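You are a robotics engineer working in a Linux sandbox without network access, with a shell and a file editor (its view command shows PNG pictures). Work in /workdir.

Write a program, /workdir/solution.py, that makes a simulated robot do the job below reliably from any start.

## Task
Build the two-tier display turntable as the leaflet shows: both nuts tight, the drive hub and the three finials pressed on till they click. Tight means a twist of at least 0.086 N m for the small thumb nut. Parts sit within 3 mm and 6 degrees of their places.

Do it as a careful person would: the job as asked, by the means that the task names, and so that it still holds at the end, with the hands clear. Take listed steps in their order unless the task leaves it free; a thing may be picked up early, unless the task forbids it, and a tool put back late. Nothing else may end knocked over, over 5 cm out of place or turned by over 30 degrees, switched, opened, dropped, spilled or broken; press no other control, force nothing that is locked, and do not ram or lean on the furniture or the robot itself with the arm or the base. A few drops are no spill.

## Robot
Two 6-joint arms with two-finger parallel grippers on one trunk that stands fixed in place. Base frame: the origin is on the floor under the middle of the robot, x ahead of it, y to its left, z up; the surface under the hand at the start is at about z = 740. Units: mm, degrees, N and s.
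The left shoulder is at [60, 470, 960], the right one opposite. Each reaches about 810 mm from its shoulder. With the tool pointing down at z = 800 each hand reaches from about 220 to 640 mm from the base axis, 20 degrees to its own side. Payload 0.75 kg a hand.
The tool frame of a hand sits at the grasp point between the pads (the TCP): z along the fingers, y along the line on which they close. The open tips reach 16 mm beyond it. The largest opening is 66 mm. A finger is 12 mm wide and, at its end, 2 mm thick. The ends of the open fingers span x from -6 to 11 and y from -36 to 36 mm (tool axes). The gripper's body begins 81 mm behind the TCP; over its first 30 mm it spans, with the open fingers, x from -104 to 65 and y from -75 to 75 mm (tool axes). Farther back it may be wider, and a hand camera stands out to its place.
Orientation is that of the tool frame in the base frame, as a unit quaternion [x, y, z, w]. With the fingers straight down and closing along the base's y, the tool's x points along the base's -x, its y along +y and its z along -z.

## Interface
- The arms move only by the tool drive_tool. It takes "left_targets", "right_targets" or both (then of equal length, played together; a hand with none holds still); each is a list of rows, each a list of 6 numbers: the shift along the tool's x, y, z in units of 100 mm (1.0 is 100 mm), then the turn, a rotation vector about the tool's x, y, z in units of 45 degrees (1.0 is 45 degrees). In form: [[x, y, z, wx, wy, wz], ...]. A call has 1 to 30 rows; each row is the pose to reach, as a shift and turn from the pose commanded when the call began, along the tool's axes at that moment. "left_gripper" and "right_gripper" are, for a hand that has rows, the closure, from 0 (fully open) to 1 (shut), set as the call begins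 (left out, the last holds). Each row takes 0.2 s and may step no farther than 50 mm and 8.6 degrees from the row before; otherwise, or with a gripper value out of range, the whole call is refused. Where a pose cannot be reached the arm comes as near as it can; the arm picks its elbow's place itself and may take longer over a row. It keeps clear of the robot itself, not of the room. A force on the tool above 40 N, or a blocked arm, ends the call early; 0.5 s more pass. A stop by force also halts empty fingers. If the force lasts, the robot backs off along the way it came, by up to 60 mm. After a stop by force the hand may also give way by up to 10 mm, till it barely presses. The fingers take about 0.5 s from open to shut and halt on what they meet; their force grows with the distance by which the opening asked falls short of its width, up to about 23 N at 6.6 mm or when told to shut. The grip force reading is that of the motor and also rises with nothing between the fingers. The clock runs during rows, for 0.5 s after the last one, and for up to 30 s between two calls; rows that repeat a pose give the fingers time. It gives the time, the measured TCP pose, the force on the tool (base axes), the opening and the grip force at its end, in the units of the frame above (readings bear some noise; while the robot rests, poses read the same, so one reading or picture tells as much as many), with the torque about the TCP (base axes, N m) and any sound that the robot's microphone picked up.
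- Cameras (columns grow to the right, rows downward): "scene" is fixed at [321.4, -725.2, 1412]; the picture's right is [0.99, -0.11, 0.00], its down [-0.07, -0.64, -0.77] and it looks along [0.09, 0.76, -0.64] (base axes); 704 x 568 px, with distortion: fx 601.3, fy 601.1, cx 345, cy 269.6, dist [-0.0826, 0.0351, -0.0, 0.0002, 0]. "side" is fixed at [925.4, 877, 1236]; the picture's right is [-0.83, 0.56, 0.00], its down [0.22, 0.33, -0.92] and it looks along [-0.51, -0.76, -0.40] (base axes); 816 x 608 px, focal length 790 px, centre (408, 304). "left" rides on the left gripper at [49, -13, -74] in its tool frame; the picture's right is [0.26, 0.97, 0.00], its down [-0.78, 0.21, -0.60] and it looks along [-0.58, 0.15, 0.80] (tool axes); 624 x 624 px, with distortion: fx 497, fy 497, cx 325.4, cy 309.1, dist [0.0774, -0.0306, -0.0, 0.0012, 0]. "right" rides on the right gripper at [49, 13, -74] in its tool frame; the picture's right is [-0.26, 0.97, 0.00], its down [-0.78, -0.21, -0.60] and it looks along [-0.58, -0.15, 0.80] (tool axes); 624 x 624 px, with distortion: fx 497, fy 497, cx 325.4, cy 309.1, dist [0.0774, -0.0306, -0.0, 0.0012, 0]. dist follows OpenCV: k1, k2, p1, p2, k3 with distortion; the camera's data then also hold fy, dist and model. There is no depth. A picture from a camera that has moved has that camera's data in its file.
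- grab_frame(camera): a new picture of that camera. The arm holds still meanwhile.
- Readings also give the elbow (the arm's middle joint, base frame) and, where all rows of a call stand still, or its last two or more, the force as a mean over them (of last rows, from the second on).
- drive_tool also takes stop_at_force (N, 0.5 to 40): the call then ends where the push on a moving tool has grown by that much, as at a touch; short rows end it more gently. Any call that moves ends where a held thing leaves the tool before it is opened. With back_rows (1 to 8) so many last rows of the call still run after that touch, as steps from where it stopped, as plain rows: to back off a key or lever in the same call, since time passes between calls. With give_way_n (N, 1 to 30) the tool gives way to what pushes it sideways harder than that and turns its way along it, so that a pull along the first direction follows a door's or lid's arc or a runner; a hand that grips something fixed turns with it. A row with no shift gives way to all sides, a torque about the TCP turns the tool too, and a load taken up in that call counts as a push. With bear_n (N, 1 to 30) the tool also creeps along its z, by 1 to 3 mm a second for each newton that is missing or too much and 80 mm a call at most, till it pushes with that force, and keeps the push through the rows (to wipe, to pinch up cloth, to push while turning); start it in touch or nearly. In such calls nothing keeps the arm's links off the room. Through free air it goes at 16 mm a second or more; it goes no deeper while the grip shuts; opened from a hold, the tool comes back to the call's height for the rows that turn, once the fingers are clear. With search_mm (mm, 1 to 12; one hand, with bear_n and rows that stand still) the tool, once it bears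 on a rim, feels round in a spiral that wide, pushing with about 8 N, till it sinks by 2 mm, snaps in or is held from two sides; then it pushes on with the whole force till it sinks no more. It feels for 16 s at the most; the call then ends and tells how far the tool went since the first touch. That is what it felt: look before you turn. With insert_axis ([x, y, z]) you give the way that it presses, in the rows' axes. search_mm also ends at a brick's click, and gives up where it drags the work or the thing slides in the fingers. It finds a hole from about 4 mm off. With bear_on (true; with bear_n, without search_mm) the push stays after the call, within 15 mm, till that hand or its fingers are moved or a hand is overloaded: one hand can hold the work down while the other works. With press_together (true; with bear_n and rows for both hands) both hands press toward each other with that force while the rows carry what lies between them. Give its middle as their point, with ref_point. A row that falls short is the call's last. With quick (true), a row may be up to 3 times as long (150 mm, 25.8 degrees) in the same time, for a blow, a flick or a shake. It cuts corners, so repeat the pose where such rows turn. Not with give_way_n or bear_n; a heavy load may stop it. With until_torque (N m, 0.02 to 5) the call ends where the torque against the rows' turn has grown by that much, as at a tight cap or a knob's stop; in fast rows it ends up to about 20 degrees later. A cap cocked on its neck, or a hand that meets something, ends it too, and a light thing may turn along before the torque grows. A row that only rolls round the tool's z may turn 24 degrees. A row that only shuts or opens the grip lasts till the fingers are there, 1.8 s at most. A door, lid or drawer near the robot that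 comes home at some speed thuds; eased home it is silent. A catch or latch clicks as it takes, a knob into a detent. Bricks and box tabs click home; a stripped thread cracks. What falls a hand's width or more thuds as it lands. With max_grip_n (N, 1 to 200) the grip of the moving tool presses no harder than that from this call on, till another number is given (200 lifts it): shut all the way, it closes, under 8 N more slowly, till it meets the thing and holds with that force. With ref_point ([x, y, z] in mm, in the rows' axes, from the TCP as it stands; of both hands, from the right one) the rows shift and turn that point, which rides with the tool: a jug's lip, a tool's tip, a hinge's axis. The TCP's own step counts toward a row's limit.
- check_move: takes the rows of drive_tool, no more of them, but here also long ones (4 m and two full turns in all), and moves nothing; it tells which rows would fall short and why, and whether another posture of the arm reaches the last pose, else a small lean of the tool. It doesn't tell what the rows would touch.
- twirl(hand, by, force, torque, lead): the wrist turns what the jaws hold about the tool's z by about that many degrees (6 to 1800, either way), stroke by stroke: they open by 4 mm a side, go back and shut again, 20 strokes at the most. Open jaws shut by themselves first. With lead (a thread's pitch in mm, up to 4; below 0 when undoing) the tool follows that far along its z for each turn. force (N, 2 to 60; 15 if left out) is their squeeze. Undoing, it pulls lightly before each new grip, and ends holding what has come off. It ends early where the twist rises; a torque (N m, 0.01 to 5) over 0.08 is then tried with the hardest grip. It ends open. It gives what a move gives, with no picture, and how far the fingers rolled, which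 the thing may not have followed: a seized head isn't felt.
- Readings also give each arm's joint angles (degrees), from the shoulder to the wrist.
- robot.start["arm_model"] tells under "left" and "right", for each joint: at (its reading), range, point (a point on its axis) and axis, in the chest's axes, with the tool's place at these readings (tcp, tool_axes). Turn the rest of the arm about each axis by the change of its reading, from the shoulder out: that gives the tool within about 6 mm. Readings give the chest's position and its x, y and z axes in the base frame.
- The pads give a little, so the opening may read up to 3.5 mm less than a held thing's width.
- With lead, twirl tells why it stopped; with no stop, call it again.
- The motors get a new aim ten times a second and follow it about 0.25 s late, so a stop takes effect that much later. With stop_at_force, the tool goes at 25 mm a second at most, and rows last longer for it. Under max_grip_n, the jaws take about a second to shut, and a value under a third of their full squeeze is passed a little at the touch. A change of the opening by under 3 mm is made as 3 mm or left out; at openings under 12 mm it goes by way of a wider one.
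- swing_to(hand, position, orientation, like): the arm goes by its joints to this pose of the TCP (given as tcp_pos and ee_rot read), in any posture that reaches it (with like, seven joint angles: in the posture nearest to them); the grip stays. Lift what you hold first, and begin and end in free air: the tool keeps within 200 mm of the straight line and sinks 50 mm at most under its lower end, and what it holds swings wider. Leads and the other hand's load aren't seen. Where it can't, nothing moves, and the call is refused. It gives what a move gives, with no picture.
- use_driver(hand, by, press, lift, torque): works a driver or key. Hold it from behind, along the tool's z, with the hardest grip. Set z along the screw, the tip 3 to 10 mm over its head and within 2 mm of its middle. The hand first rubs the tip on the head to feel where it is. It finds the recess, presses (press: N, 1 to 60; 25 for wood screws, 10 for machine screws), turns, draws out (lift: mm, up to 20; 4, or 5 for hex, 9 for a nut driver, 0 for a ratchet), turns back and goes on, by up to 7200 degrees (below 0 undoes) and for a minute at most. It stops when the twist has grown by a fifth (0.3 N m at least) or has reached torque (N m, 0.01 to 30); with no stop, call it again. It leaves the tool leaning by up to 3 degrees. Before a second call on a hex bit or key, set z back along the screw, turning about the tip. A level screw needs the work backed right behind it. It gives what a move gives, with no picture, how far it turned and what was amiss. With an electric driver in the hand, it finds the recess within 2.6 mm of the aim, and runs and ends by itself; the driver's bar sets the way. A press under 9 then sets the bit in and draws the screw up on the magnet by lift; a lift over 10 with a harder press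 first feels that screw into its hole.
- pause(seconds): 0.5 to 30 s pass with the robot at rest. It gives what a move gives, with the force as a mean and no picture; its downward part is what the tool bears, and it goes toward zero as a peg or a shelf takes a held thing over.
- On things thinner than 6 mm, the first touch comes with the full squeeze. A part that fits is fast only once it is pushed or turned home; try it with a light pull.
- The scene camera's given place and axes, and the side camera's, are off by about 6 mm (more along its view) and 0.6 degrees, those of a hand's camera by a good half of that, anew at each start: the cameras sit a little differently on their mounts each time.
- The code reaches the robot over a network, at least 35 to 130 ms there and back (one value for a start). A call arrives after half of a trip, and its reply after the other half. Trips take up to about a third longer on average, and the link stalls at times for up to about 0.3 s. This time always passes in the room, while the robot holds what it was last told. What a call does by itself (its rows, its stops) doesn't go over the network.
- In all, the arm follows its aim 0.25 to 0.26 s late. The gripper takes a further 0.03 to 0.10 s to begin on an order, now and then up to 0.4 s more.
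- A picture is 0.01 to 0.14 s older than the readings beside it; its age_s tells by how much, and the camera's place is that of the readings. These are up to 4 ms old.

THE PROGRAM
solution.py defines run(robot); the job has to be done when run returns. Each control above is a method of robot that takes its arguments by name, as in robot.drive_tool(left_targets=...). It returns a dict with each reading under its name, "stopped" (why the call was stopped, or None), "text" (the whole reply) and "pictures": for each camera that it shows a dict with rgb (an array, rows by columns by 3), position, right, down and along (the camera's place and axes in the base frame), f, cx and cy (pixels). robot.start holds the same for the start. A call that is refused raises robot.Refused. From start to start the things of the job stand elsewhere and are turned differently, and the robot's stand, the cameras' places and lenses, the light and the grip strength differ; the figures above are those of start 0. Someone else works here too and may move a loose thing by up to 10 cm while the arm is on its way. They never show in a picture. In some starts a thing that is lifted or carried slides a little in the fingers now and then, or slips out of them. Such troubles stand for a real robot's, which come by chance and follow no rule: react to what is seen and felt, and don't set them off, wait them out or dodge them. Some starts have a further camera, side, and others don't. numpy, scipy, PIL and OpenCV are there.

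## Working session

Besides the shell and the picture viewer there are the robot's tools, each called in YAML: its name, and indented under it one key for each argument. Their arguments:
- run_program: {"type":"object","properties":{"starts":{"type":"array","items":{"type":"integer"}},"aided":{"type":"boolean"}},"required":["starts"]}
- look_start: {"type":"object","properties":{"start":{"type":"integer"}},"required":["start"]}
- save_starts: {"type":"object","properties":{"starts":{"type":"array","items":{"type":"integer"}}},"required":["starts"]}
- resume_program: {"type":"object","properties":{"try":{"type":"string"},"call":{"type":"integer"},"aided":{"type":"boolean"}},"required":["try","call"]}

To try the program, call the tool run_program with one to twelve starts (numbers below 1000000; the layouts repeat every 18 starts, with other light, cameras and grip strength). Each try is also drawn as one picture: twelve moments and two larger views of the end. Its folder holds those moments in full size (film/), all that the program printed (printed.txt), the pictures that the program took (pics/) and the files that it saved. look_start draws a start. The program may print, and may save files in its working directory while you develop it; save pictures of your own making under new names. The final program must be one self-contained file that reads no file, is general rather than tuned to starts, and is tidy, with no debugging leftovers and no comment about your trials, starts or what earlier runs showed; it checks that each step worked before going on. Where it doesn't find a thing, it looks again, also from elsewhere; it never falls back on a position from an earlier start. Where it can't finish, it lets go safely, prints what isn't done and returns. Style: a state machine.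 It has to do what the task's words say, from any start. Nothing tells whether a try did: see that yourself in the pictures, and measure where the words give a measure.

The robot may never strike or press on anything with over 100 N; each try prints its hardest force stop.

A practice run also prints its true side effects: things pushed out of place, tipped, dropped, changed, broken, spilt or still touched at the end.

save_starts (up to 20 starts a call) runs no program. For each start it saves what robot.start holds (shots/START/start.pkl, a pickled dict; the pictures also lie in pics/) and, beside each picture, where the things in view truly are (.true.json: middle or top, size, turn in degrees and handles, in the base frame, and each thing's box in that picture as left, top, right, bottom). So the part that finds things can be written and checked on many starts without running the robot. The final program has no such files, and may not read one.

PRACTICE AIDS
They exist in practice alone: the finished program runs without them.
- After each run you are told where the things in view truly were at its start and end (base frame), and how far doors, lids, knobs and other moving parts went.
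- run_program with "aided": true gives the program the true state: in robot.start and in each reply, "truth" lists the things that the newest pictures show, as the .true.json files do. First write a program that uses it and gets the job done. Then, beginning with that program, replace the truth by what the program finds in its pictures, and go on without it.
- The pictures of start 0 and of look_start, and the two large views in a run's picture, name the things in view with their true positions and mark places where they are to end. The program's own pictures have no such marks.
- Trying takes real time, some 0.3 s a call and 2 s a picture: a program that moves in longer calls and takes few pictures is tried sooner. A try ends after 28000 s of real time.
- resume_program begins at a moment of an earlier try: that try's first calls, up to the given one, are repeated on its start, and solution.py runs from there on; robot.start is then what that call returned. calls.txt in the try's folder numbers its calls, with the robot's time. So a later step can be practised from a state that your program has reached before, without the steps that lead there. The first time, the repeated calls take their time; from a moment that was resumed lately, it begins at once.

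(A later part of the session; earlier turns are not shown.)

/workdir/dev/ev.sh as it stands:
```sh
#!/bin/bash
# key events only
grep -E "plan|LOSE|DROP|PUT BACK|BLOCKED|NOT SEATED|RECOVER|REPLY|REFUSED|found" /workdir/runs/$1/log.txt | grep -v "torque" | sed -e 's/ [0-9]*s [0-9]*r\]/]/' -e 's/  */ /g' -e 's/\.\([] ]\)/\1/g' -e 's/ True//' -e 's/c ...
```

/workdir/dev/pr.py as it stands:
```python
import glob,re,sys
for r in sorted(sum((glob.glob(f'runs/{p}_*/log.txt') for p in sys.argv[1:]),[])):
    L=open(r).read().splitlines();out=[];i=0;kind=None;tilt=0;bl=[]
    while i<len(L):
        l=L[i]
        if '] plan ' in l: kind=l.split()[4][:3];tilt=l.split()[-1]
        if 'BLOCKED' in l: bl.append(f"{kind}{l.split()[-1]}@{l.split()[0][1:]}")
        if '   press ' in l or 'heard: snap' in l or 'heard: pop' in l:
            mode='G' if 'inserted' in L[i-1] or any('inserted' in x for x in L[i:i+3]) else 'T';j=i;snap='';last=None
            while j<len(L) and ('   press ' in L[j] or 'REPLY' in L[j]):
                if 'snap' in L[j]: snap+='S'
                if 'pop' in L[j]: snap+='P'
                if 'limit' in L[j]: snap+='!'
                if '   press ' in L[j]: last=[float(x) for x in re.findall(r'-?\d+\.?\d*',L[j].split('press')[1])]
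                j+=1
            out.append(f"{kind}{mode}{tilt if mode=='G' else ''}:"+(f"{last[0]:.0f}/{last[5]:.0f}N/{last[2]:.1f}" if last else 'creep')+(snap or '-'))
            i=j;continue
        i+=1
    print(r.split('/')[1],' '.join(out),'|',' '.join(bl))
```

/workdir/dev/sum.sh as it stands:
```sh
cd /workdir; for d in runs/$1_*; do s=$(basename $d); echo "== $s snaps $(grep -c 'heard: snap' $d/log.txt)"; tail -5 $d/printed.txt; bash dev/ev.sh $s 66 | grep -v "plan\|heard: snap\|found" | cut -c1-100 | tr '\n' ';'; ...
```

run_program:
  starts: [31,32,36,37,38,39,40,41,42,43,44,45]

```text
start 31: the program ran to its end; ended at 2129 s after 1328 calls; force stops 0; side effects: none; picture: runs/042_start31/film.png
truly, at the start (base frame, mm): green gear motor middle [612.0, 81.0, 767.0], turned -90.0 degrees; roller bracket middle [377.0, 301.0, 766.0], turned -170.0 degrees; orange roller middle [415.0, 85.0, 762.0], turned 175.0 degrees; roller bracket middle [648.0, 400.0, 766.0], turned -172.0 degrees; orange roller middle [415.0, 27.0, 762.0], turned 175.0 degrees; roller bracket middle [377.0, 237.0, 766.0], turned -121.0 degrees; orange roller middle [415.0, -31.0, 762.0], turned 175.0 degrees; roller bracket middle [369.0, 379.0, 766.0], turned -21.0 degrees; orange roller middle [415.0, -89.0, 762.0], turned 175.0 degrees; black platter middle [573.0, 604.0, 766.0], turned 127.0 degrees; pillar middle [555.0, 90.0, 788.0], turned -90.0 degrees; pillar middle [555.0, 40.0, 788.0], turned -90.0 degrees; pillar middle [555.0, -10.0, 788.0], turned -90.0 degrees; white upper tier middle [645.0, -70.0, 771.0], turned -90.0 degrees; small thumb nut middle [699.0, 301.0, 755.0], turned 156.0 degrees; small thumb nut middle [558.0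, -187.0, 755.0], turned 54.0 degrees
truly, at the end (base frame, mm): green gear motor middle [540.0, 216.0, 779.0], turned -90.0 degrees; roller bracket middle [587.0, 289.0, 778.0], turned -135.0 degrees; orange roller middle [490.0, 289.0, 791.0], turned 46.0 degrees; roller bracket middle [587.0, 193.0, 778.0], turned 135.0 degrees; orange roller middle [587.0, 289.0, 791.0], turned -45.0 degrees; roller bracket middle [491.0, 192.0, 778.0], turned -134.0 degrees; orange roller middle [588.0, 193.0, 791.0], turned -136.0 degrees; roller bracket middle [491.0, 288.0, 778.0], turned -45.0 degrees; orange roller middle [491.0, 192.0, 791.0], turned 136.0 degrees; black platter middle [539.0, 242.0, 813.0], turned 122.0 degrees; pillar middle [537.0, 294.0, 848.0], turned -78.0 degrees; pillar middle [495.0, 215.0, 848.0], turned -73.0 degrees; pillar middle [585.0, 218.0, 848.0], turned -60.0 degrees; white upper tier middle [539.0, 243.0, 883.0], turned 2.0 degrees; small thumb nut middle [511.0, 226.0, 787.0], turned 16.0 degrees; small thumb nut middle [568.0, 226.0, 787.0], turned 121.0 degrees
Done: all parts are in place, both nuts withstood 0.092 N m, and 4 presses clicked.

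start 32: the program ran to its end; ended at 1790 s after 1102 calls; force stops 0; side effects: none; picture: runs/042_start32/film.png
truly, at the start (base frame, mm): green gear motor middle [650.0, 128.0, 767.0], turned 127.0 degrees; roller bracket middle [439.0, 139.0, 766.0], turned -97.0 degrees; orange roller middle [365.0, 135.0, 762.0], turned 166.0 degrees; roller bracket middle [660.0, 382.0, 766.0], turned 75.0 degrees; orange roller middle [365.0, 77.0, 762.0], turned 166.0 degrees; roller bracket middle [311.0, 672.0, 766.0], turned 171.0 degrees; orange roller middle [365.0, 19.0, 762.0], turned 166.0 degrees; roller bracket middle [313.0, 582.0, 766.0], turned -64.0 degrees; orange roller middle [365.0, -39.0, 762.0], turned 166.0 degrees; black platter middle [550.0, 535.0, 771.0], turned -94.0 degrees; pillar middle [505.0, 140.0, 788.0], turned -90.0 degrees; pillar middle [505.0, 90.0, 788.0], turned -90.0 degrees; pillar middle [505.0, 40.0, 788.0], turned -90.0 degrees; white upper tier middle [595.0, -20.0, 771.0], turned -90.0 degrees; small thumb nut middle [292.0, 153.0, 755.0], turned 102.0 degrees; small thumb nut middle [331.0, 116.0, 755.0], turned 176.0 degrees
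truly, at the end (base frame, mm): green gear motor middle [489.0, 266.0, 779.0], turned -90.0 degrees; roller bracket middle [442.0, 242.0, 778.0], turned -135.0 degrees; orange roller middle [442.0, 242.0, 791.0], turned 134.0 degrees; roller bracket middle [538.0, 339.0, 778.0], turned 45.0 degrees; orange roller middle [538.0, 243.0, 791.0], turned 45.0 degrees; roller bracket middle [538.0, 243.0, 778.0], turned 135.0 degrees; orange roller middle [538.0, 339.0, 791.0], turned 135.0 degrees; roller bracket middle [442.0, 339.0, 778.0], turned -45.0 degrees; orange roller middle [442.0, 338.0, 791.0], turned 46.0 degrees; black platter middle [490.0, 290.0, 813.0], turned -120.0 degrees; pillar middle [535.0, 264.0, 848.0], turned -87.0 degrees; pillar middle [445.0, 264.0, 848.0], turned -74.0 degrees; pillar middle [490.0, 342.0, 848.0], turned -62.0 degrees; white upper tier middle [490.0, 289.0, 883.0], turned 0.0 degrees; small thumb nut middle [518.0, 277.0, 787.0], turned 92.0 degrees; small thumb nut middle [461.0, 277.0, 787.0], turned -139.0 degrees
Done: all parts are in place, both nuts withstood 0.092 N m, and 4 presses clicked.

start 36: the program ran to its end; ended at 1959 s after 1196 calls; force stops 0; side effects: none; picture: runs/042_start36/film.png
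truly, at the start (base frame, mm): green gear motor middle [626.0, -85.0, 767.0], turned -101.0 degrees; roller bracket middle [300.0, 208.0, 766.0], turned 138.0 degrees; orange roller middle [365.0, -65.0, 762.0], turned -179.0 degrees; roller bracket middle [361.0, 23.0, 766.0], turned 29.0 degrees; orange roller middle [365.0, -123.0, 762.0], turned -179.0 degrees; roller bracket middle [311.0, 502.0, 766.0], turned 119.0 degrees; orange roller middle [365.0, -181.0, 762.0], turned -179.0 degrees; roller bracket middle [342.0, 236.0, 766.0], turned 29.0 degrees; orange roller middle [365.0, -239.0, 762.0], turned -179.0 degrees; black platter middle [523.0, 445.0, 766.0], turned -32.0 degrees; pillar middle [505.0, -60.0, 788.0], turned -90.0 degrees; pillar middle [505.0, -110.0, 788.0], turned -90.0 degrees; pillar middle [505.0, -160.0, 788.0], turned -90.0 degrees; white upper tier middle [595.0, -220.0, 771.0], turned -90.0 degrees; small thumb nut middle [287.0, 130.0, 755.0], turned 142.0 degrees; small thumb nut middle [587.0, -358.0, 747.0], turned 173.0 degrees
truly, at the end (base frame, mm): green gear motor middle [490.0, 64.0, 779.0], turned -90.0 degrees; roller bracket middle [441.0, 138.0, 778.0], turned 134.0 degrees; orange roller middle [441.0, 138.0, 791.0], turned -140.0 degrees; roller bracket middle [538.0, 42.0, 778.0], turned -45.0 degrees; orange roller middle [538.0, 42.0, 791.0], turned 50.0 degrees; roller bracket middle [441.0, 42.0, 778.0], turned 45.0 degrees; orange roller middle [538.0, 138.0, 791.0], turned 136.0 degrees; roller bracket middle [538.0, 138.0, 778.0], turned 45.0 degrees; orange roller middle [442.0, 43.0, 791.0], turned 135.0 degrees; black platter middle [491.0, 89.0, 813.0], turned -120.0 degrees; pillar middle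 [491.0, 141.0, 848.0], turned -72.0 degrees; pillar middle [446.0, 63.0, 848.0], turned -64.0 degrees; pillar middle [535.0, 63.0, 848.0], turned -160.0 degrees; white upper tier middle [490.0, 89.0, 883.0], turned 0.0 degrees; small thumb nut middle [518.0, 76.0, 787.0], turned -81.0 degrees; small thumb nut middle [461.0, 76.0, 787.0], turned -5.0 degrees
Done: all parts are in place, both nuts withstood 0.092 N m, and 4 presses clicked.

start 37: the program did not end by itself; ended at 116 s after 63 calls; force stops 0; side effects: none; picture: runs/042_start37/film.png
truly, at the start (base frame, mm): green gear motor middle [310.0, 14.0, 767.0], turned 179.0 degrees; roller bracket middle [357.0, 77.0, 766.0], turned 162.0 degrees; orange roller middle [365.0, -65.0, 762.0], turned 6.0 degrees; roller bracket middle [295.0, 329.0, 766.0], turned -164.0 degrees; orange roller middle [365.0, -123.0, 762.0], turned 6.0 degrees; roller bracket middle [296.0, 425.0, 766.0], turned -82.0 degrees; orange roller middle [365.0, -181.0, 762.0], turned 6.0 degrees; roller bracket middle [344.0, 252.0, 766.0], turned -143.0 degrees; orange roller middle [365.0, -239.0, 762.0], turned 6.0 degrees; black platter middle [517.0, 432.0, 767.0], turned -13.0 degrees; pillar middle [505.0, -60.0, 788.0], turned -90.0 degrees; pillar middle [505.0, -110.0, 788.0], turned -90.0 degrees; pillar middle [505.0, -160.0, 788.0], turned -90.0 degrees; white upper tier middle [595.0, -220.0, 771.0], turned -90.0 degrees; small thumb nut middle [436.0, -326.0, 755.0], turned -45.0 degrees; small thumb nut middle [543.0, -317.0, 755.0], turned -23.0 degrees
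truly, at the end (base frame, mm): green gear motor middle [310.0, 14.0, 767.0], turned 179.0 degrees; roller bracket middle [357.0, 77.0, 766.0], turned 162.0 degrees; orange roller middle [365.0, -65.0, 762.0], turned 6.0 degrees; roller bracket middle [295.0, 329.0, 766.0], turned -164.0 degrees; orange roller middle [365.0, -123.0, 762.0], turned 6.0 degrees; roller bracket middle [296.0, 425.0, 766.0], turned -82.0 degrees; orange roller middle [365.0, -181.0, 762.0], turned 6.0 degrees; roller bracket middle [344.0, 252.0, 766.0], turned -143.0 degrees; orange roller middle [365.0, -239.0, 762.0], turned 6.0 degrees; black platter middle [517.0, 432.0, 767.0], turned -13.0 degrees; pillar middle [505.0, -60.0, 788.0], turned -90.0 degrees; pillar middle [505.0, -110.0, 788.0], turned -90.0 degrees; pillar middle [505.0, -160.0, 788.0], turned -90.0 degrees; white upper tier middle [595.0, -220.0, 771.0], turned -90.0 degrees; small thumb nut middle [436.0, -326.0, 755.0], turned -45.0 degrees; small thumb nut middle [543.0, -317.0, 755.0], turned -23.0 degrees

start 38: the program did not end by itself; ended at 109 s after 57 calls; force stops 0; side effects: none; picture: runs/042_start38/film.png
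truly, at the start (base frame, mm): green gear motor middle [540.0, -36.0, 767.0], turned -90.0 degrees; roller bracket middle [242.0, 32.0, 766.0], turned 30.0 degrees; orange roller middle [315.0, -15.0, 762.0], turned 174.0 degrees; roller bracket middle [340.0, 509.0, 766.0], turned -2.0 degrees; orange roller middle [315.0, -73.0, 762.0], turned 174.0 degrees; roller bracket middle [271.0, 388.0, 766.0], turned -174.0 degrees; orange roller middle [315.0, -131.0, 762.0], turned 174.0 degrees; roller bracket middle [307.0, 288.0, 766.0], turned 88.0 degrees; orange roller middle [315.0, -189.0, 762.0], turned 174.0 degrees; black platter middle [534.0, 397.0, 771.0], turned 158.0 degrees; pillar middle [455.0, -10.0, 788.0], turned -90.0 degrees; pillar middle [455.0, -60.0, 788.0], turned -90.0 degrees; pillar middle [455.0, -110.0, 788.0], turned -90.0 degrees; white upper tier middle [545.0, -170.0, 771.0], turned -90.0 degrees; small thumb nut middle [376.0, 11.0, 755.0], turned 146.0 degrees; small thumb nut middle [391.0, -22.0, 755.0], turned 8.0 degrees
truly, at the end (base frame, mm): green gear motor middle [540.0, -36.0, 767.0], turned -90.0 degrees; roller bracket middle [242.0, 32.0, 766.0], turned 30.0 degrees; orange roller middle [315.0, -15.0, 762.0], turned 174.0 degrees; roller bracket middle [340.0, 509.0, 766.0], turned -2.0 degrees; orange roller middle [315.0, -73.0, 762.0], turned 174.0 degrees; roller bracket middle [271.0, 388.0, 766.0], turned -174.0 degrees; orange roller middle [315.0, -131.0, 762.0], turned 174.0 degrees; roller bracket middle [307.0, 288.0, 766.0], turned 88.0 degrees; orange roller middle [315.0, -189.0, 762.0], turned 174.0 degrees; black platter middle [534.0, 397.0, 771.0], turned 158.0 degrees; pillar middle [455.0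, -10.0, 788.0], turned -90.0 degrees; pillar middle [455.0, -60.0, 788.0], turned -90.0 degrees; pillar middle [455.0, -110.0, 788.0], turned -90.0 degrees; white upper tier middle [545.0, -170.0, 771.0], turned -90.0 degrees; small thumb nut middle [376.0, 11.0, 755.0], turned 146.0 degrees; small thumb nut middle [391.0, -22.0, 755.0], turned 8.0 degrees

start 39: the program ran to its end; ended at 2063 s after 1239 calls; force stops 0; side effects: none; picture: runs/042_start39/film.png
truly, at the start (base frame, mm): green gear motor middle [644.0, 144.0, 767.0], turned 69.0 degrees; roller bracket middle [316.0, 148.0, 766.0], turned -68.0 degrees; orange roller middle [365.0, -15.0, 762.0], turned -178.0 degrees; roller bracket middle [297.0, 478.0, 766.0], turned 58.0 degrees; orange roller middle [365.0, -73.0, 762.0], turned -178.0 degrees; roller bracket middle [410.0, 597.0, 749.0], turned 5.0 degrees; orange roller middle [365.0, -131.0, 762.0], turned -178.0 degrees; roller bracket middle [395.0, 306.0, 766.0], turned 173.0 degrees; orange roller middle [365.0, -189.0, 762.0], turned -178.0 degrees; black platter middle [564.0, 464.0, 768.0], turned 142.0 degrees; pillar middle [505.0, -10.0, 788.0], turned -90.0 degrees; pillar middle [505.0, -60.0, 788.0], turned -90.0 degrees; pillar middle [505.0, -110.0, 788.0], turned -90.0 degrees; white upper tier middle [595.0, -170.0, 771.0], turned -90.0 degrees; small thumb nut middle [463.0, -31.0, 755.0], turned -156.0 degrees; small thumb nut middle [360.0, 151.0, 755.0], turned 19.0 degrees
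truly, at the end (base frame, mm): green gear motor middle [490.0, 115.0, 779.0], turned -90.0 degrees; roller bracket middle [538.0, 92.0, 778.0], turned -45.0 degrees; orange roller middle [539.0, 188.0, 791.0], turned 134.0 degrees; roller bracket middle [538.0, 188.0, 778.0], turned 45.0 degrees; orange roller middle [443.0, 188.0, 791.0], turned -137.0 degrees; roller bracket middle [442.0, 188.0, 778.0], turned -45.0 degrees; orange roller middle [539.0, 92.0, 791.0], turned -135.0 degrees; roller bracket middle [443.0, 92.0, 778.0], turned -135.0 degrees; orange roller middle [442.0, 92.0, 791.0], turned -44.0 degrees; black platter middle [490.0, 141.0, 813.0], turned 122.0 degrees; pillar middle [488.0, 193.0, 848.0], turned -81.0 degrees; pillar middle [536.0, 116.0, 848.0], turned -84.0 degrees; pillar middle [446.0, 113.0, 848.0], turned -86.0 degrees; white upper tier middle [491.0, 141.0, 883.0], turned 2.0 degrees; small thumb nut middle [519.0, 126.0, 787.0], turned -136.0 degrees; small thumb nut middle [461.0, 126.0, 787.0], turned 46.0 degrees
Done: all parts are in place, both nuts withstood 0.092 N m, and 4 presses clicked.

start 40: the program ran to its end; ended at 1866 s after 1126 calls; force stops 0; side effects: none; picture: runs/042_start40/film.png
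truly, at the start (base frame, mm): green gear motor middle [540.0, 64.0, 767.0], turned -90.0 degrees; roller bracket middle [584.0, 257.0, 766.0], turned -67.0 degrees; orange roller middle [315.0, 85.0, 762.0], turned 177.0 degrees; roller bracket middle [410.0, 432.0, 766.0], turned -56.0 degrees; orange roller middle [315.0, 27.0, 762.0], turned 177.0 degrees; roller bracket middle [277.0, 342.0, 766.0], turned 90.0 degrees; orange roller middle [315.0, -31.0, 762.0], turned 177.0 degrees; roller bracket middle [327.0, 648.0, 766.0], turned -173.0 degrees; orange roller middle [315.0, -89.0, 762.0], turned 177.0 degrees; black platter middle [471.0, 609.0, 766.0], turned 10.0 degrees; pillar middle [455.0, 90.0, 788.0], turned -90.0 degrees; pillar middle [455.0, 40.0, 788.0], turned -90.0 degrees; pillar middle [455.0, -10.0, 788.0], turned -90.0 degrees; white upper tier middle [545.0, -70.0, 771.0], turned -90.0 degrees; small thumb nut middle [408.0, 88.0, 755.0], turned -23.0 degrees; small thumb nut middle [356.0, -70.0, 755.0], turned 6.0 degrees
truly, at the end (base frame, mm): green gear motor middle [440.0, 215.0, 779.0], turned -90.0 degrees; roller bracket middle [392.0, 192.0, 778.0], turned 45.0 degrees; orange roller middle [392.0, 287.0, 791.0], turned -138.0 degrees; roller bracket middle [488.0, 289.0, 778.0], turned -135.0 degrees; orange roller middle [488.0, 288.0, 791.0], turned -43.0 degrees; roller bracket middle [392.0, 288.0, 778.0], turned 135.0 degrees; orange roller middle [392.0, 191.0, 791.0], turned -43.0 degrees; roller bracket middle [488.0, 192.0, 778.0], turned 135.0 degrees; orange roller middle [489.0, 191.0, 791.0], turned -138.0 degrees; black platter middle [441.0, 240.0, 813.0], turned 1.0 degrees; pillar middle [441.0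, 292.0, 848.0], turned -71.0 degrees; pillar middle [397.0, 214.0, 848.0], turned -87.0 degrees; pillar middle [487.0, 214.0, 848.0], turned -73.0 degrees; white upper tier middle [442.0, 240.0, 883.0], turned 0.0 degrees; small thumb nut middle [469.0, 226.0, 787.0], turned -7.0 degrees; small thumb nut middle [411.0, 226.0, 787.0], turned 117.0 degrees
Done: all parts are in place, both nuts withstood 0.092 N m, and 4 presses clicked.

start 41: the program ran to its end; ended at 2045 s after 1269 calls; force stops 0; side effects: none; picture: runs/042_start41/film.png
truly, at the start (base frame, mm): green gear motor middle [658.0, 217.0, 767.0], turned -109.0 degrees; roller bracket middle [362.0, 123.0, 766.0], turned -180.0 degrees; orange roller middle [365.0, 35.0, 762.0], turned -176.0 degrees; roller bracket middle [361.0, 581.0, 766.0], turned 108.0 degrees; orange roller middle [365.0, -23.0, 762.0], turned -176.0 degrees; roller bracket middle [442.0, 311.0, 766.0], turned -23.0 degrees; orange roller middle [365.0, -81.0, 762.0], turned -176.0 degrees; roller bracket middle [326.0, 432.0, 766.0], turned 150.0 degrees; orange roller middle [365.0, -139.0, 762.0], turned -176.0 degrees; black platter middle [562.0, 517.0, 768.0], turned 34.0 degrees; pillar middle [505.0, 40.0, 788.0], turned -90.0 degrees; pillar middle [505.0, -10.0, 788.0], turned -90.0 degrees; pillar middle [505.0, -60.0, 788.0], turned -90.0 degrees; white upper tier middle [595.0, -120.0, 771.0], turned -90.0 degrees; small thumb nut middle [343.0, 184.0, 755.0], turned 15.0 degrees; small thumb nut middle [358.0, -176.0, 755.0], turned 52.0 degrees
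truly, at the end (base frame, mm): green gear motor middle [490.0, 165.0, 779.0], turned -90.0 degrees; roller bracket middle [442.0, 239.0, 778.0], turned 135.0 degrees; orange roller middle [539.0, 238.0, 791.0], turned 136.0 degrees; roller bracket middle [441.0, 142.0, 778.0], turned 45.0 degrees; orange roller middle [442.0, 142.0, 791.0], turned 135.0 degrees; roller bracket middle [538.0, 238.0, 778.0], turned -135.0 degrees; orange roller middle [538.0, 141.0, 791.0], turned -139.0 degrees; roller bracket middle [538.0, 142.0, 778.0], turned 135.0 degrees; orange roller middle [442.0, 239.0, 791.0], turned 45.0 degrees; black platter middle [490.0, 189.0, 813.0], turned 0.0 degrees; pillar middle [535.0, 163.0, 848.0], turned -76.0 degrees; pillar middle [490.0, 241.0, 848.0], turned -74.0 degrees; pillar middle [445.0, 163.0, 848.0], turned 147.0 degrees; white upper tier middle [490.0, 189.0, 883.0], turned 0.0 degrees; small thumb nut middle [461.0, 176.0, 787.0], turned 2.0 degrees; small thumb nut middle [518.0, 176.0, 787.0], turned 48.0 degrees
Done: all parts are in place, both nuts withstood 0.092 N m, and 4 presses clicked.

start 42: the simulator could not run this start; take another

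start 43: the simulator could not run this start; take another

start 44: the program ran to its end; ended at 1621 s after 1011 calls; force stops 0; side effects: none; picture: runs/042_start44/film.png
truly, at the start (base frame, mm): green gear motor middle [590.0, 114.0, 767.0], turned -90.0 degrees; roller bracket middle [619.0, 384.0, 766.0], turned 107.0 degrees; orange roller middle [365.0, 135.0, 762.0], turned -170.0 degrees; roller bracket middle [364.0, 335.0, 766.0], turned 81.0 degrees; orange roller middle [365.0, 77.0, 762.0], turned -170.0 degrees; roller bracket middle [372.0, 516.0, 766.0], turned -170.0 degrees; orange roller middle [365.0, 19.0, 762.0], turned -170.0 degrees; roller bracket middle [352.0, 573.0, 766.0], turned -54.0 degrees; orange roller middle [365.0, -39.0, 762.0], turned -170.0 degrees; black platter middle [499.0, 676.0, 765.0], turned 98.0 degrees; pillar middle [505.0, 140.0, 788.0], turned -90.0 degrees; pillar middle [505.0, 90.0, 788.0], turned -90.0 degrees; pillar middle [505.0, 40.0, 788.0], turned -90.0 degrees; white upper tier middle [595.0, -20.0, 771.0], turned -90.0 degrees; small thumb nut middle [297.0, 305.0, 755.0], turned -16.0 degrees; small thumb nut middle [366.0, 178.0, 755.0], turned -127.0 degrees
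truly, at the end (base frame, mm): green gear motor middle [490.0, 266.0, 779.0], turned -90.0 degrees; roller bracket middle [538.0, 339.0, 778.0], turned 45.0 degrees; orange roller middle [538.0, 243.0, 791.0], turned -137.0 degrees; roller bracket middle [441.0, 339.0, 778.0], turned 135.0 degrees; orange roller middle [537.0, 338.0, 791.0], turned -44.0 degrees; roller bracket middle [538.0, 243.0, 778.0], turned 135.0 degrees; orange roller middle [442.0, 243.0, 791.0], turned -45.0 degrees; roller bracket middle [442.0, 243.0, 778.0], turned -135.0 degrees; orange roller middle [441.0, 340.0, 791.0], turned -135.0 degrees; black platter middle [491.0, 291.0, 813.0], turned -1.0 degrees; pillar middle [492.0, 343.0, 848.0], turned -59.0 degrees; pillar middle [535.0, 264.0, 848.0], turned -75.0 degrees; pillar middle [445.0, 266.0, 848.0], turned -77.0 degrees; white upper tier middle [491.0, 291.0, 883.0], turned -1.0 degrees; small thumb nut middle [518.0, 277.0, 787.0], turned -11.0 degrees; small thumb nut middle [461.0, 277.0, 787.0], turned -119.0 degrees
Done: all parts are in place, both nuts withstood 0.092 N m, and 4 presses clicked.

start 45: the simulator could not run this start; take another
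```

```bash
cd /workdir && export OMP_NUM_THREADS=1 && bash dev/sum.sh 042
```

```text
== 042_start31 snaps 4
Done: all parts are in place, both nuts withstood 0.092 N m, and 4 presses clicked.
[128] LOSE motor [615 81 769];[874] REPLY drive_tool stopped in row 1 (left hand): the held thing left the tool; the commanded pos;[874] RECOVER;[876] LOSE platter [577 604 799];[961] LOSE pillar [482 400 759];
== 042_start32 snaps 4
Done: all parts are in place, both nuts withstood 0.092 N m, and 4 presses clicked.
[166] BLOCKED 11.7;[390] REPLY drive_tool stopped in row 7 (left hand): the held thing left the tool; the commanded pos;[390] RECOVER;
== 042_start36 snaps 4
Done: all parts are in place, both nuts withstood 0.092 N m, and 4 presses clicked.
[955] BLOCKED 9.2;
== 042_start37 snaps 0

== 042_start38 snaps 0

== 042_start39 snaps 4
Done: all parts are in place, both nuts withstood 0.092 N m, and 4 presses clicked.
[415] LOSE hub [ 383 -244 757];[787] BLOCKED 4.2;
== 042_start40 snaps 4
Done: all parts are in place, both nuts withstood 0.092 N m, and 4 presses clicked.
[508] LOSE bracket [586 258 767];
== 042_start41 snaps 4
Done: all parts are in place, both nuts withstood 0.092 N m, and 4 presses clicked.
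[1081] BLOCKED 16.4;
== 042_start42 snaps 0

== 042_start43 snaps 0

== 042_start44 snaps 4
Done: all parts are in place, both nuts withstood 0.092 N m, and 4 presses clicked.

== 042_start45 snaps 0

042_start31 hubG0:20/20N/0.6S finG20:20/22N/2.3- finT:20/24N/1.0S finG30:20/23N/1.9- finT:20/20N/1.3S finG5:24/31N/1.1- finT:24/24N/1.0S | 
042_start32 hubG10:20/22N/0.0S finT:creepS finG5:13/16N/0.6S finG40:20/19N/1.1S | nut11.7@166
042_start36 hubG5:13/16N/0.7S finG39:20/26N/1.6- finT:16/24N/0.0S finG25:16/22N/0.7S finG5:20/23N/0.9- finT:16/25N/1.1S | pil9.2@955
042_start37  | 
042_start38  | 
042_start39 hubG5:16/17N/0.8S finG35:20/24N/0.7- finT:20/21N/1.6S finT:creepS finG10:16/24N/0.8S | rol4.2@787
042_start40 hubG5:20/19N/0.2S finT:creepS finG35:20/24N/1.2- finT:27/29N/1.0S finG25:16/20N/0.3- finT:20/20N/0.8S | 
042_start41 hubG5:20/20N/0.2S finG5:13/21N/0.8- finT:16/20N/1.0S finT:creepS finG5:16/22N/1.0S | tie16.4@1081
042_start42  | 
042_start43  | 
042_start44 hubG5:20/19N/0.3S finG35:13/16N/0.7S finG25:24/26N/0.5S finT:creepS | 
042_start45  | 
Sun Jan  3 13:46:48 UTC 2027
```

```bash
cd /workdir && cat src/c_view.py
```

```text
from b_shape import *  # dev

# ---------------------------------------------------------------------------
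# Pictures, and fitting shapes to their edges
# ---------------------------------------------------------------------------

OPPONENT = np.float32([[1 / 3, 1 / 3, 1 / 3], [0.9, -0.9, 0], [0.45, 0.45, -0.9]])


def sample(image, uv):
    """Bilinear samples of an image at an array (n, m, 2) of pixels."""
    if not uv.size:
        return np.zeros(uv.shape[:2] + image.shape[2:])
    return cv2.remap(image, np.ascontiguousarray(uv, np.float32), None, cv2.INTER_LINEAR,
                     borderMode=cv2.BORDER_REPLICATE)


class View:
    """An undistorted picture with the camera's pose and the things that may hide others in it."""

    def __init__(self, picture, pose=None, balance=np.ones(3)):
        self.f, self.middle = picture['f'], np.array([picture['cx'], picture['cy']], float)
        lens = np.array([[self.f, 0, picture['cx']], [0, picture.get('fy', self.f), picture['cy']], [0, 0, 1]])
        pinhole = lens.copy()
        pinhole[1, 1] = self.f
        self.size = np.array(picture['rgb'].shape[1::-1])
        maps = cv2.initUndistortRectifyMap(lens, np.array(picture.get('dist', np.zeros(5)), float), None,
                                           pinhole, tuple(self.size), cv2.CV_32FC1)
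        rgb = cv2.remap(np.float32(picture['rgb']), *maps, cv2.INTER_CUBIC, borderMode=cv2.BORDER_REPLICATE)
        self.valid = cv2.erode(np.uint8((maps[0] > 0) & (maps[0] < self.size[0] - 1) & (maps[1] > 0)
                                        & (maps[1] < self.size[1] - 1)), np.ones((7, 7)), borderValue=0)
        self.rgb = cv2.GaussianBlur(np.clip(rgb, 0, 255), (0, 0), 0.6)
        self.balance = np.float32(balance)
        self.lab = cv2.transform(self.rgb, OPPONENT)
        self.given = np.eye(4)
        self.given[:3] = np.c_[picture['right'], picture['down'], picture['along'], picture['position']]
        self.given = to_pose(to_twist(self.given))
        self.pose = self.given if pose is None else pose
        self.blockers, self.maps = [], {}

    def project(self, points):
        local = apply(inv(self.pose), points)
        return self.middle + self.f * local[..., :2] / np.maximum(local[..., 2:], 1e-3)

    def rays(self, uv):
        uv = np.asarray(uv, float)
        flat = np.concatenate([(uv - self.middle) / self.f, np.ones(uv.shape[:-1] + (1,))], -1)
        return unit(flat) @ self.pose[:3, :3].T

    def on_level(self, uv, z):
        rays = self.rays(uv)
        return self.pose[:3, 3] + rays * (z - self.pose[2, 3]) / np.minimum(rays[..., 2:], -1e-3)

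    def shows(self, uv, mask=None):
        pixel = np.clip(np.round(uv), 0, self.size - 1).astype(int)
        return (self.valid if mask is None else mask)[pixel[..., 1], pixel[..., 0]] > 0

    def uncovered(self, bodies=(), margin=4):
        """A mask of the pixels that show neither the fingers nor any of some (shape, pose) pairs."""
        mask = self.valid.copy()
        for shape, pose in self.blockers + list(bodies):
            for solid in shape.solids:
                corners = apply(pose, solid)
                if apply(inv(self.pose), corners)[:, 2].min() > 1:
                    cv2.fillConvexPoly(mask, cv2.convexHull(np.int32(self.project(corners).clip(-9999, 9999))), 0)
        return cv2.erode(mask, np.ones((2 * margin + 1,) * 2))

    def bare_of_fingers(self, uv):
        if 'scene' not in self.maps:
            self.maps['scene'] = self.uncovered()
        return self.shows(uv, self.maps['scene'])

    def scale_at(self, point):
        """Pixels for each mm at a point."""
        return self.f / max(apply(inv(self.pose), point)[2], 20)

    def shrunk(self, factor):
        if factor > 0.8:
            return self
        small = copy(self)
        small.rgb, small.lab, small.valid = (cv2.resize(image, None, None, factor, factor, cv2.INTER_AREA)
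                                             for image in (self.rgb, self.lab, self.valid))
        small.f, small.middle = self.f * factor, (self.middle + 0.5) * factor - 0.5
        small.size, small.maps = np.array(small.valid.shape[::-1]), {}
        small.valid[[0, -1]] = small.valid[:, [0, -1]] = 0
        return small

    def colour(self, name, lenient=False):
        """How much each pixel looks like the named colour, from 0 to 1. Leniently, metal may glare or mirror."""
        if (name, lenient) not in self.maps:
            like = np.float32(colour_likeness(name, self.rgb * self.balance))
            if lenient and name == 'brass':
                glare = ramp(self.rgb[..., 0], 238, 250) * ramp(self.rgb[..., 1], 195, 215)
                tinged = colour_likeness(name, self.rgb * self.balance * np.float32([0.85, 1, 1]))
                like = np.float32(np.maximum.reduce([like, glare, tinged]))
            if lenient and name == 'steel':
                like = cv2.dilate(like, np.ones((2 * int(self.f / 160) + 1,) * 2))
            self.maps[name, lenient] = like
        return self.maps[name, lenient]

    def border(self, name, uv, inward):
        """How well the border of a colour shows at some pixels, from 0.25 to 1."""
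        rise = sample(self.colour(name, True), uv + 3 * inward) - sample(self.colour(name), uv - 3 * inward)
        return 0.25 + 0.75 * np.clip(1.6 * rise, 0, 1)

    def depth(self, rays, things, margin=0.0):
        """The distance along each ray to the nearest of some (shape, pose) pairs."""
        nearest = np.full(len(rays), np.inf)
        for shape, pose in things:
            eye = apply(inv(pose), self.pose[:3, 3])
            nearest = np.minimum(nearest, shape.cast(eye, rays @ pose[:3, :3], -margin)[0])
        return nearest

    def sees(self, points, others=()):
        offset = np.atleast_2d(points) - self.pose[:3, 3]
        clear = self.depth(unit(offset), self.blockers + list(others)) > np.linalg.norm(offset, axis=1)
        return clear & self.shows(self.project(np.atleast_2d(points)))

    def edges(self, shape, pose, others=(), margin=0.8):
        """The visible edge samples of a shape: points, tangents, and the colours left and right of them."""
        eye = apply(inv(pose), self.pose[:3, 3])
        points, tangents, keep = shape.outline(eye)
        rays, reach = unit(points - eye), np.linalg.norm(points - eye, axis=1)
        aside = np.cross(rays, tangents)
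        keep &= (np.linalg.norm(aside, axis=1) > 0.25) & self.shows(self.project(apply(pose, points)))
        index = np.flatnonzero(keep)
        index = index[shape.cast(eye, rays[index], 0.06)[0] > reach[index] - 0.1]
        hidden = self.depth(rays[index] @ pose[:3, :3].T, self.blockers + list(others), margin)
        index = index[hidden > reach[index] + 0.5]
        names = np.array(shape.colours + [None], object)
        sides = []
        for side in (-1, 1):
            step = side * unit(aside[index]) * (2.0 / self.f + 0.25 / reach[index, None])
            distance, which = shape.cast(eye, unit(rays[index] + step))
            sides.append(names[np.where(np.isfinite(distance), which, -1)])
        return Edges(points[index], tangents[index], sides)

    def locate(self, edges, pose):
        """Pixels of edge samples, and the edges' normals there."""
        points = apply(pose, edges.points)
        uv = self.project(points)
        along = unit(self.project(points + 0.1 * edges.tangents @ pose[:3, :3].T) - uv)
        return uv, np.c_[-along[:, 1], along[:, 0]]

    def profiles(self, edges, uv, normal, reach):
        """Edge strength and quality along each normal, at whole pixels from -reach to reach."""
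        steps = np.arange(-reach - 3, reach + 4)
        grid = uv[:, None] + steps[:, None] * normal[:, None]
        along = normal[:, None, ::-1] * [1.3, -1.3]
        lab = (sample(self.lab, grid) + sample(self.lab, grid + along) + sample(self.lab, grid - along)) / 3
        strength = np.linalg.norm(lab[:, 4:-2] - lab[:, 2:-4], axis=2)
        contrast = strength / (lab[:, 3:-3, 0] + 30)
        quality = contrast**2 / (contrast**2 + 0.07**2)
        for name, sign in edges.signs.items():
            rows = sign != 0
            quality[rows] *= self.border(name, grid[rows, 3:-3], (sign[:, None] * normal)[rows, None])
        return strength, quality

    def match(self, edges, pose, spread):
        """For each sample the best edge near it: its pixel, the normal and how good it is."""
        uv, normal = self.locate(edges, pose)
        reach = int(np.ceil(2.5 * spread)) + 1
        strength, quality = self.profiles(edges, uv, normal, reach)
        before, here, after = strength[:, :-2], strength[:, 1:-1], strength[:, 2:]
        peak = (here >= before) & (here > after)
        offset = np.arange(1 - reach, reach) + peak * 0.5 * (after - before) / np.maximum(
            2 * here - before - after, 1e-6)
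        quality = quality[:, 1:-1] * peak
        best = (np.arange(len(uv)), np.argmax(quality * np.exp(-0.5 * (offset / spread)**2), axis=1))
        return uv + offset[best][:, None] * normal, normal, quality[best]

    def agreement(self, edges, pose):
        """For each sample, how well an edge shows right there."""
        target, _, quality = self.match(edges, pose, 1.2)
        return quality * np.exp(-0.5 * ((target - self.locate(edges, pose)[0])**2).sum(1) / 1.2**2)

    def slide(self, shape, pose, reach, others=()):
        """Shifts a shape across the picture, by up to reach pixels, to where its edges fit best."""
        edges = self.edges(shape, pose, others)
        if len(edges.points) < 8:
            return pose, 0.0
        uv, normal = self.locate(edges, pose)
        offsets = np.arange(-reach, reach + 1, 2.0)
        moves = np.stack(np.meshgrid(offsets, offsets), -1).reshape(-1, 2)
        rows = np.arange(0, len(uv), len(uv) // 200 + 1)
        grid = uv[rows, None] + moves
        a, b = (sample(self.lab, grid + 2 * side * normal[rows, None]) for side in (-1, 1))
        contrast = np.linalg.norm(b - a, axis=2) / (0.5 * (a + b)[..., 0] + 30)
        quality = contrast**2 / (contrast**2 + 0.12**2)
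        for name, sign in edges.signs.items():
            quality *= np.where(sign[rows, None], self.border(name, grid, (sign[:, None] * normal)[rows, None]), 1)
        score = quality.mean(0)
        centre = apply(pose, edges.points.mean(0))
        offset = centre - self.pose[:3, 3]
        ray = self.rays(self.project(centre) + moves[score.argmax()])
        return shift(*(ray * norm(offset) - offset)) @ pose, float(score.max())

    def fit(self, shape, pose, stiffness, spreads=(4, 2, 1.2), others=(), prior=None):
        """Refines a shape's pose, which is held to the prior one with the given stiffness."""
        prior = pose if prior is None else prior
        result = Fit(pose, 0.0, 0, stiffness)
        for i, spread in enumerate(spreads):
            if i in (0, len(spreads) - 1):
                edges = self.edges(shape, pose, others)
            if len(edges.points) < 8:
                return result
            target, normal, quality = self.match(edges, pose, spread)
            for _ in range(4):
                in_camera = inv(self.pose) @ pose
                x = apply(in_camera, edges.points)
                miss = ((target - self.middle - self.f * x[:, :2] / x[:, 2:]) * normal).sum(1)
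                push = np.c_[normal, -(normal * x[:, :2]).sum(1) / x[:, 2]] * self.f / x[:, 2:] @ in_camera[:3, :3]
                rows = np.c_[push, np.radians(np.cross(edges.points, push))]
                weight = quality / (1 + (miss / (0.5 * spread))**2)**2
                scale = 2.0 / (1 + weight.sum() / 60)
                information = scale * (rows.T * weight) @ rows + stiffness
                pull = scale * rows.T @ (weight * miss) - stiffness @ to_twist(inv(prior) @ pose)
                pose = pose @ to_pose(np.linalg.solve(information, pull))
        score = float(np.mean(quality * np.exp(-0.5 * (miss / 0.9)**2)))
        return Fit(pose, score, len(miss), information)


class Edges:
    """Edge samples of a shape in its own frame; signs tell on which side a colour lies."""

    def __init__(self, points, tangents, sides):
        self.points, self.tangents = points, tangents
        plain = (sides[0] == '') | (sides[1] == '')
        self.signs = {name: ((sides[1] == name).astype(int) - (sides[0] == name)) * ~(plain & (name == 'grey'))
                      for name in set(np.r_[sides[0], sides[1]]) if name}
        self.signs = {name: sign for name, sign in self.signs.items() if sign.any()}


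class Fit:
    """A fitted pose, the share of its edges that were found, their number, and the pose's information."""

    def __init__(self, pose, score, count, information):
        self.pose, self.score, self.count, self.information = pose, score, count, information
        self.rank = score


def doubt(pose, sigma, frame=None):
    """The stiffness that holds a pose within sigma, along and about the axes of a frame (or its own level ones)."""
    inside = inv(shift(*pose[:3, 3]) if frame is None else frame) @ pose
    axes = np.kron(np.eye(2), inside[:3, :3])
    axes[:3, 3:] = np.radians(np.cross(inside[:3, 3], inside[:3, :3].T).T)
    return axes.T @ np.diag(1 / np.square(np.array(sigma, float))) @ axes


def ramp(x, low, high):
    return np.clip((x - low) / (high - low), 0, 1)


def colour_likeness(name, rgb):
    r, g, b = (rgb[..., i] + 4 for i in range(3))
    if name == 'blue':
        return ramp(b / r, 1.25, 1.7)
    if name == 'green':
        return ramp(g / np.maximum(r, b), 1.12, 1.4)
    if name == 'red':
        return ramp(r / g, 1.5, 2.0) * ramp(b / g, 0.68, 0.82)
    if name == 'orange':
        return ramp(r / g, 1.45, 1.75) * ramp(b / g, 0.75, 0.62)
    if name == 'brass':
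        return ramp(b / g, 0.66, 0.5) * ramp(r / g, 1.48, 1.33) * ramp(r / g, 0.85, 0.98)
    if name == 'black':
        return ramp(np.maximum(r, g), 95, 55)
    if name in ('grey', 'steel'):
        return ramp(b / r, 0.8, 0.96)
    raise KeyError(name)
```

```bash
cd /workdir && grep -n "\.maps\|\.rgb\|\.lab\b\|shrunk(\|\.valid\|\.balance\|copy(" src/[a-m]_*.py | grep -v "^src/c_view" | cut -c1-170; cat dev/s3.py; cat dev/t.py | head -40
```

```text
src/a_geom.py:94:    out = pose.copy()
src/f_arm.py:29:        self.payload, self.heard, self.clicks, self.balance = 0.0, set(), 0, np.ones(3)
src/f_arm.py:88:        view.balance, view.maps = np.float32(self.balance), {}
src/g_world.py:106:        self.map, self.floor = ground.map.copy(), ground.floor
src/h_find.py:15:    lab = sample(cv2.GaussianBlur(view.lab, (0, 0), 1.2), uv)
src/h_find.py:43:    coarse = view.shrunk(1.4 / view.scale_at(pose[:3, 3]))
src/h_find.py:91:    coarse, options = view.shrunk(0.8 / view.scale_at(pose[:3, 3])), []
src/h_find.py:124:    view = copy(view)
src/h_find.py:138:        colours.append(sample(view.rgb, uv[None])[0, view.bare_of_fingers(uv)] + 4)
src/i_spot.py:16:        shown &= view.lab[..., 0] > 70
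src/i_spot.py:56:    change = sum((sample(view.lab, uv + step) - sample(view.lab, uv - step))**2 for step in np.eye(2)).sum(2).ravel()
src/i_spot.py:57:    change /= (sample(view.lab, uv)[..., 0].ravel() + 30)**2
src/i_spot.py:77:    coarse, stiffness = view.shrunk(factor), on_ground(pose, 2 * reach + 4, up, tilt)
src/i_spot.py:92:    coarse, options = view.shrunk(min(1, 1.4 / view.scale_at(locate(10)))), []
src/i_spot.py:150:    shares = [explained(view.shrunk(1.4 / view.scale_at(centre)), kind, fit.pose, others) for fit, view in best]
src/i_spot.py:158:    scale, shape, fits = view.scale_at(apply(view.tool, TIP)), copy(kind.shape), []
src/i_spot.py:159:    coarse, fine, pivot = view.shrunk(1.5 / scale), view.shrunk(3.5 / scale), view.tool @ shift(*TIP - 4 * UP)
src/j_scene.py:65:        future = copy(self)
src/j_scene.py:184:            for seen in (view, view.shrunk(1.6 / view.scale_at(thing.centre))):
src/j_scene.py:215:        small = view.shrunk(2.2 / view.scale_at((without or root).centre))
src/j_scene.py:245:        small = view.shrunk((2.2 if kind in (PLATTER, TIER) else 3.5) / view.scale_at(thing.centre))
src/m_job.py:56:                arm.balance = mat_balance([sighting for sighting in sightings if sighting[0].arm is arm])
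from p1 import *
for n in map(int,sys.argv[1:]):
    job=survey(n);sc=job.scene;old=[t for t in sc.things if t.kind in PARTS]
    views=[lview(f,job.arms) for f in sorted(glob.glob(f'runs/{LAY[n]}/views/*.pkl'))[:28]]
    sc.things=sc.all(BASE)+sc.all(TIER);devlog.S['loud']=False;t0=time.time()
    for t in sc.things: t.vague=False
    sc.scan(views,views,True)
    print(n,f'{time.time()-t0:.0f}s','missing',[k.name for k in sc.missing()],'vague',[(t.kind.name,t.centre.astype(int).tolist(),round(angle_between(t.pose[:3,2],UP))) for t in sc.things if t.vague],
      'new',[(t.kind.name,t.centre.astype(int).tolist()) for t in sc.things if t.kind in PARTS and not any(o.kind is t.kind and norm(o.centre-t.centre)<6 for o in old)],flush=True)
import sys;sys.path.insert(0,'/workdir/src');sys.path.insert(0,'/workdir/dev')
import pickle,glob,time,json
from m_job import *
import devlog
from mont import mont
from d import pk,draw,top
class Fake:
    Refused=RuntimeError
    def __init__(s,n=1): s.start=pk(f'/workdir/shots/{n}/start.pkl')
def lview(f,arms=None):
    j=pk(f);p=j['picture'];p['rgb']=cv2.imdecode(p['jpg'],1)[:,:,::-1]
    if arms: a=arms[j['side']=='right']
    else:
        a=Arm(Fake(),j['side']);a.offsets,a.mount,a.drift,a.footing=j['offsets'],j['mount'],j.get('drift',a.drift),j.get('footing',a.footing)
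    if not arms: a.balance=j.get('balance',a.balance)
    a.width=j['width'];v=a.view(p);v.number=int(f[-8:-4]);return v
def crop(v,P,half,things=(),sc=400,gam=0.75,text=None):
    c=v.project(np.array(P,float));r=max(half*v.f/np.linalg.norm(P-v.pose[:3,3]),6)
    im=cv2.resize(draw(v,list(things),sc/2/int(r),(*c,r),gam=gam),(sc,sc),interpolation=cv2.INTER_AREA)
    if text: cv2.putText(im,text,(3,14),0,0.45,(0,0,0),3);cv2.putText(im,text,(3,14),0,0.45,(0,255,255),1)
    return im
def load(run,n=None):
    job=devlog.restore(sorted(glob.glob(f'runs/{run}/ck/*.pkl'))[0] if n is None else f'runs/{run}/ck/{n:04d}.pkl');job.views=[lview(f,job.arms) for f in sorted(glob.glob(f'runs/{run}/views/*.pkl'))[:28]];return job
def truth(start):
    out={}
    for f in glob.glob(f'shots/{start%18}/pics/*true.json'):
        j=json.load(open(f))
        for t in j if isinstance(j,list) else j['things']: out[(t['name'],*t['centre'])]=t
    return list(out.values())
```

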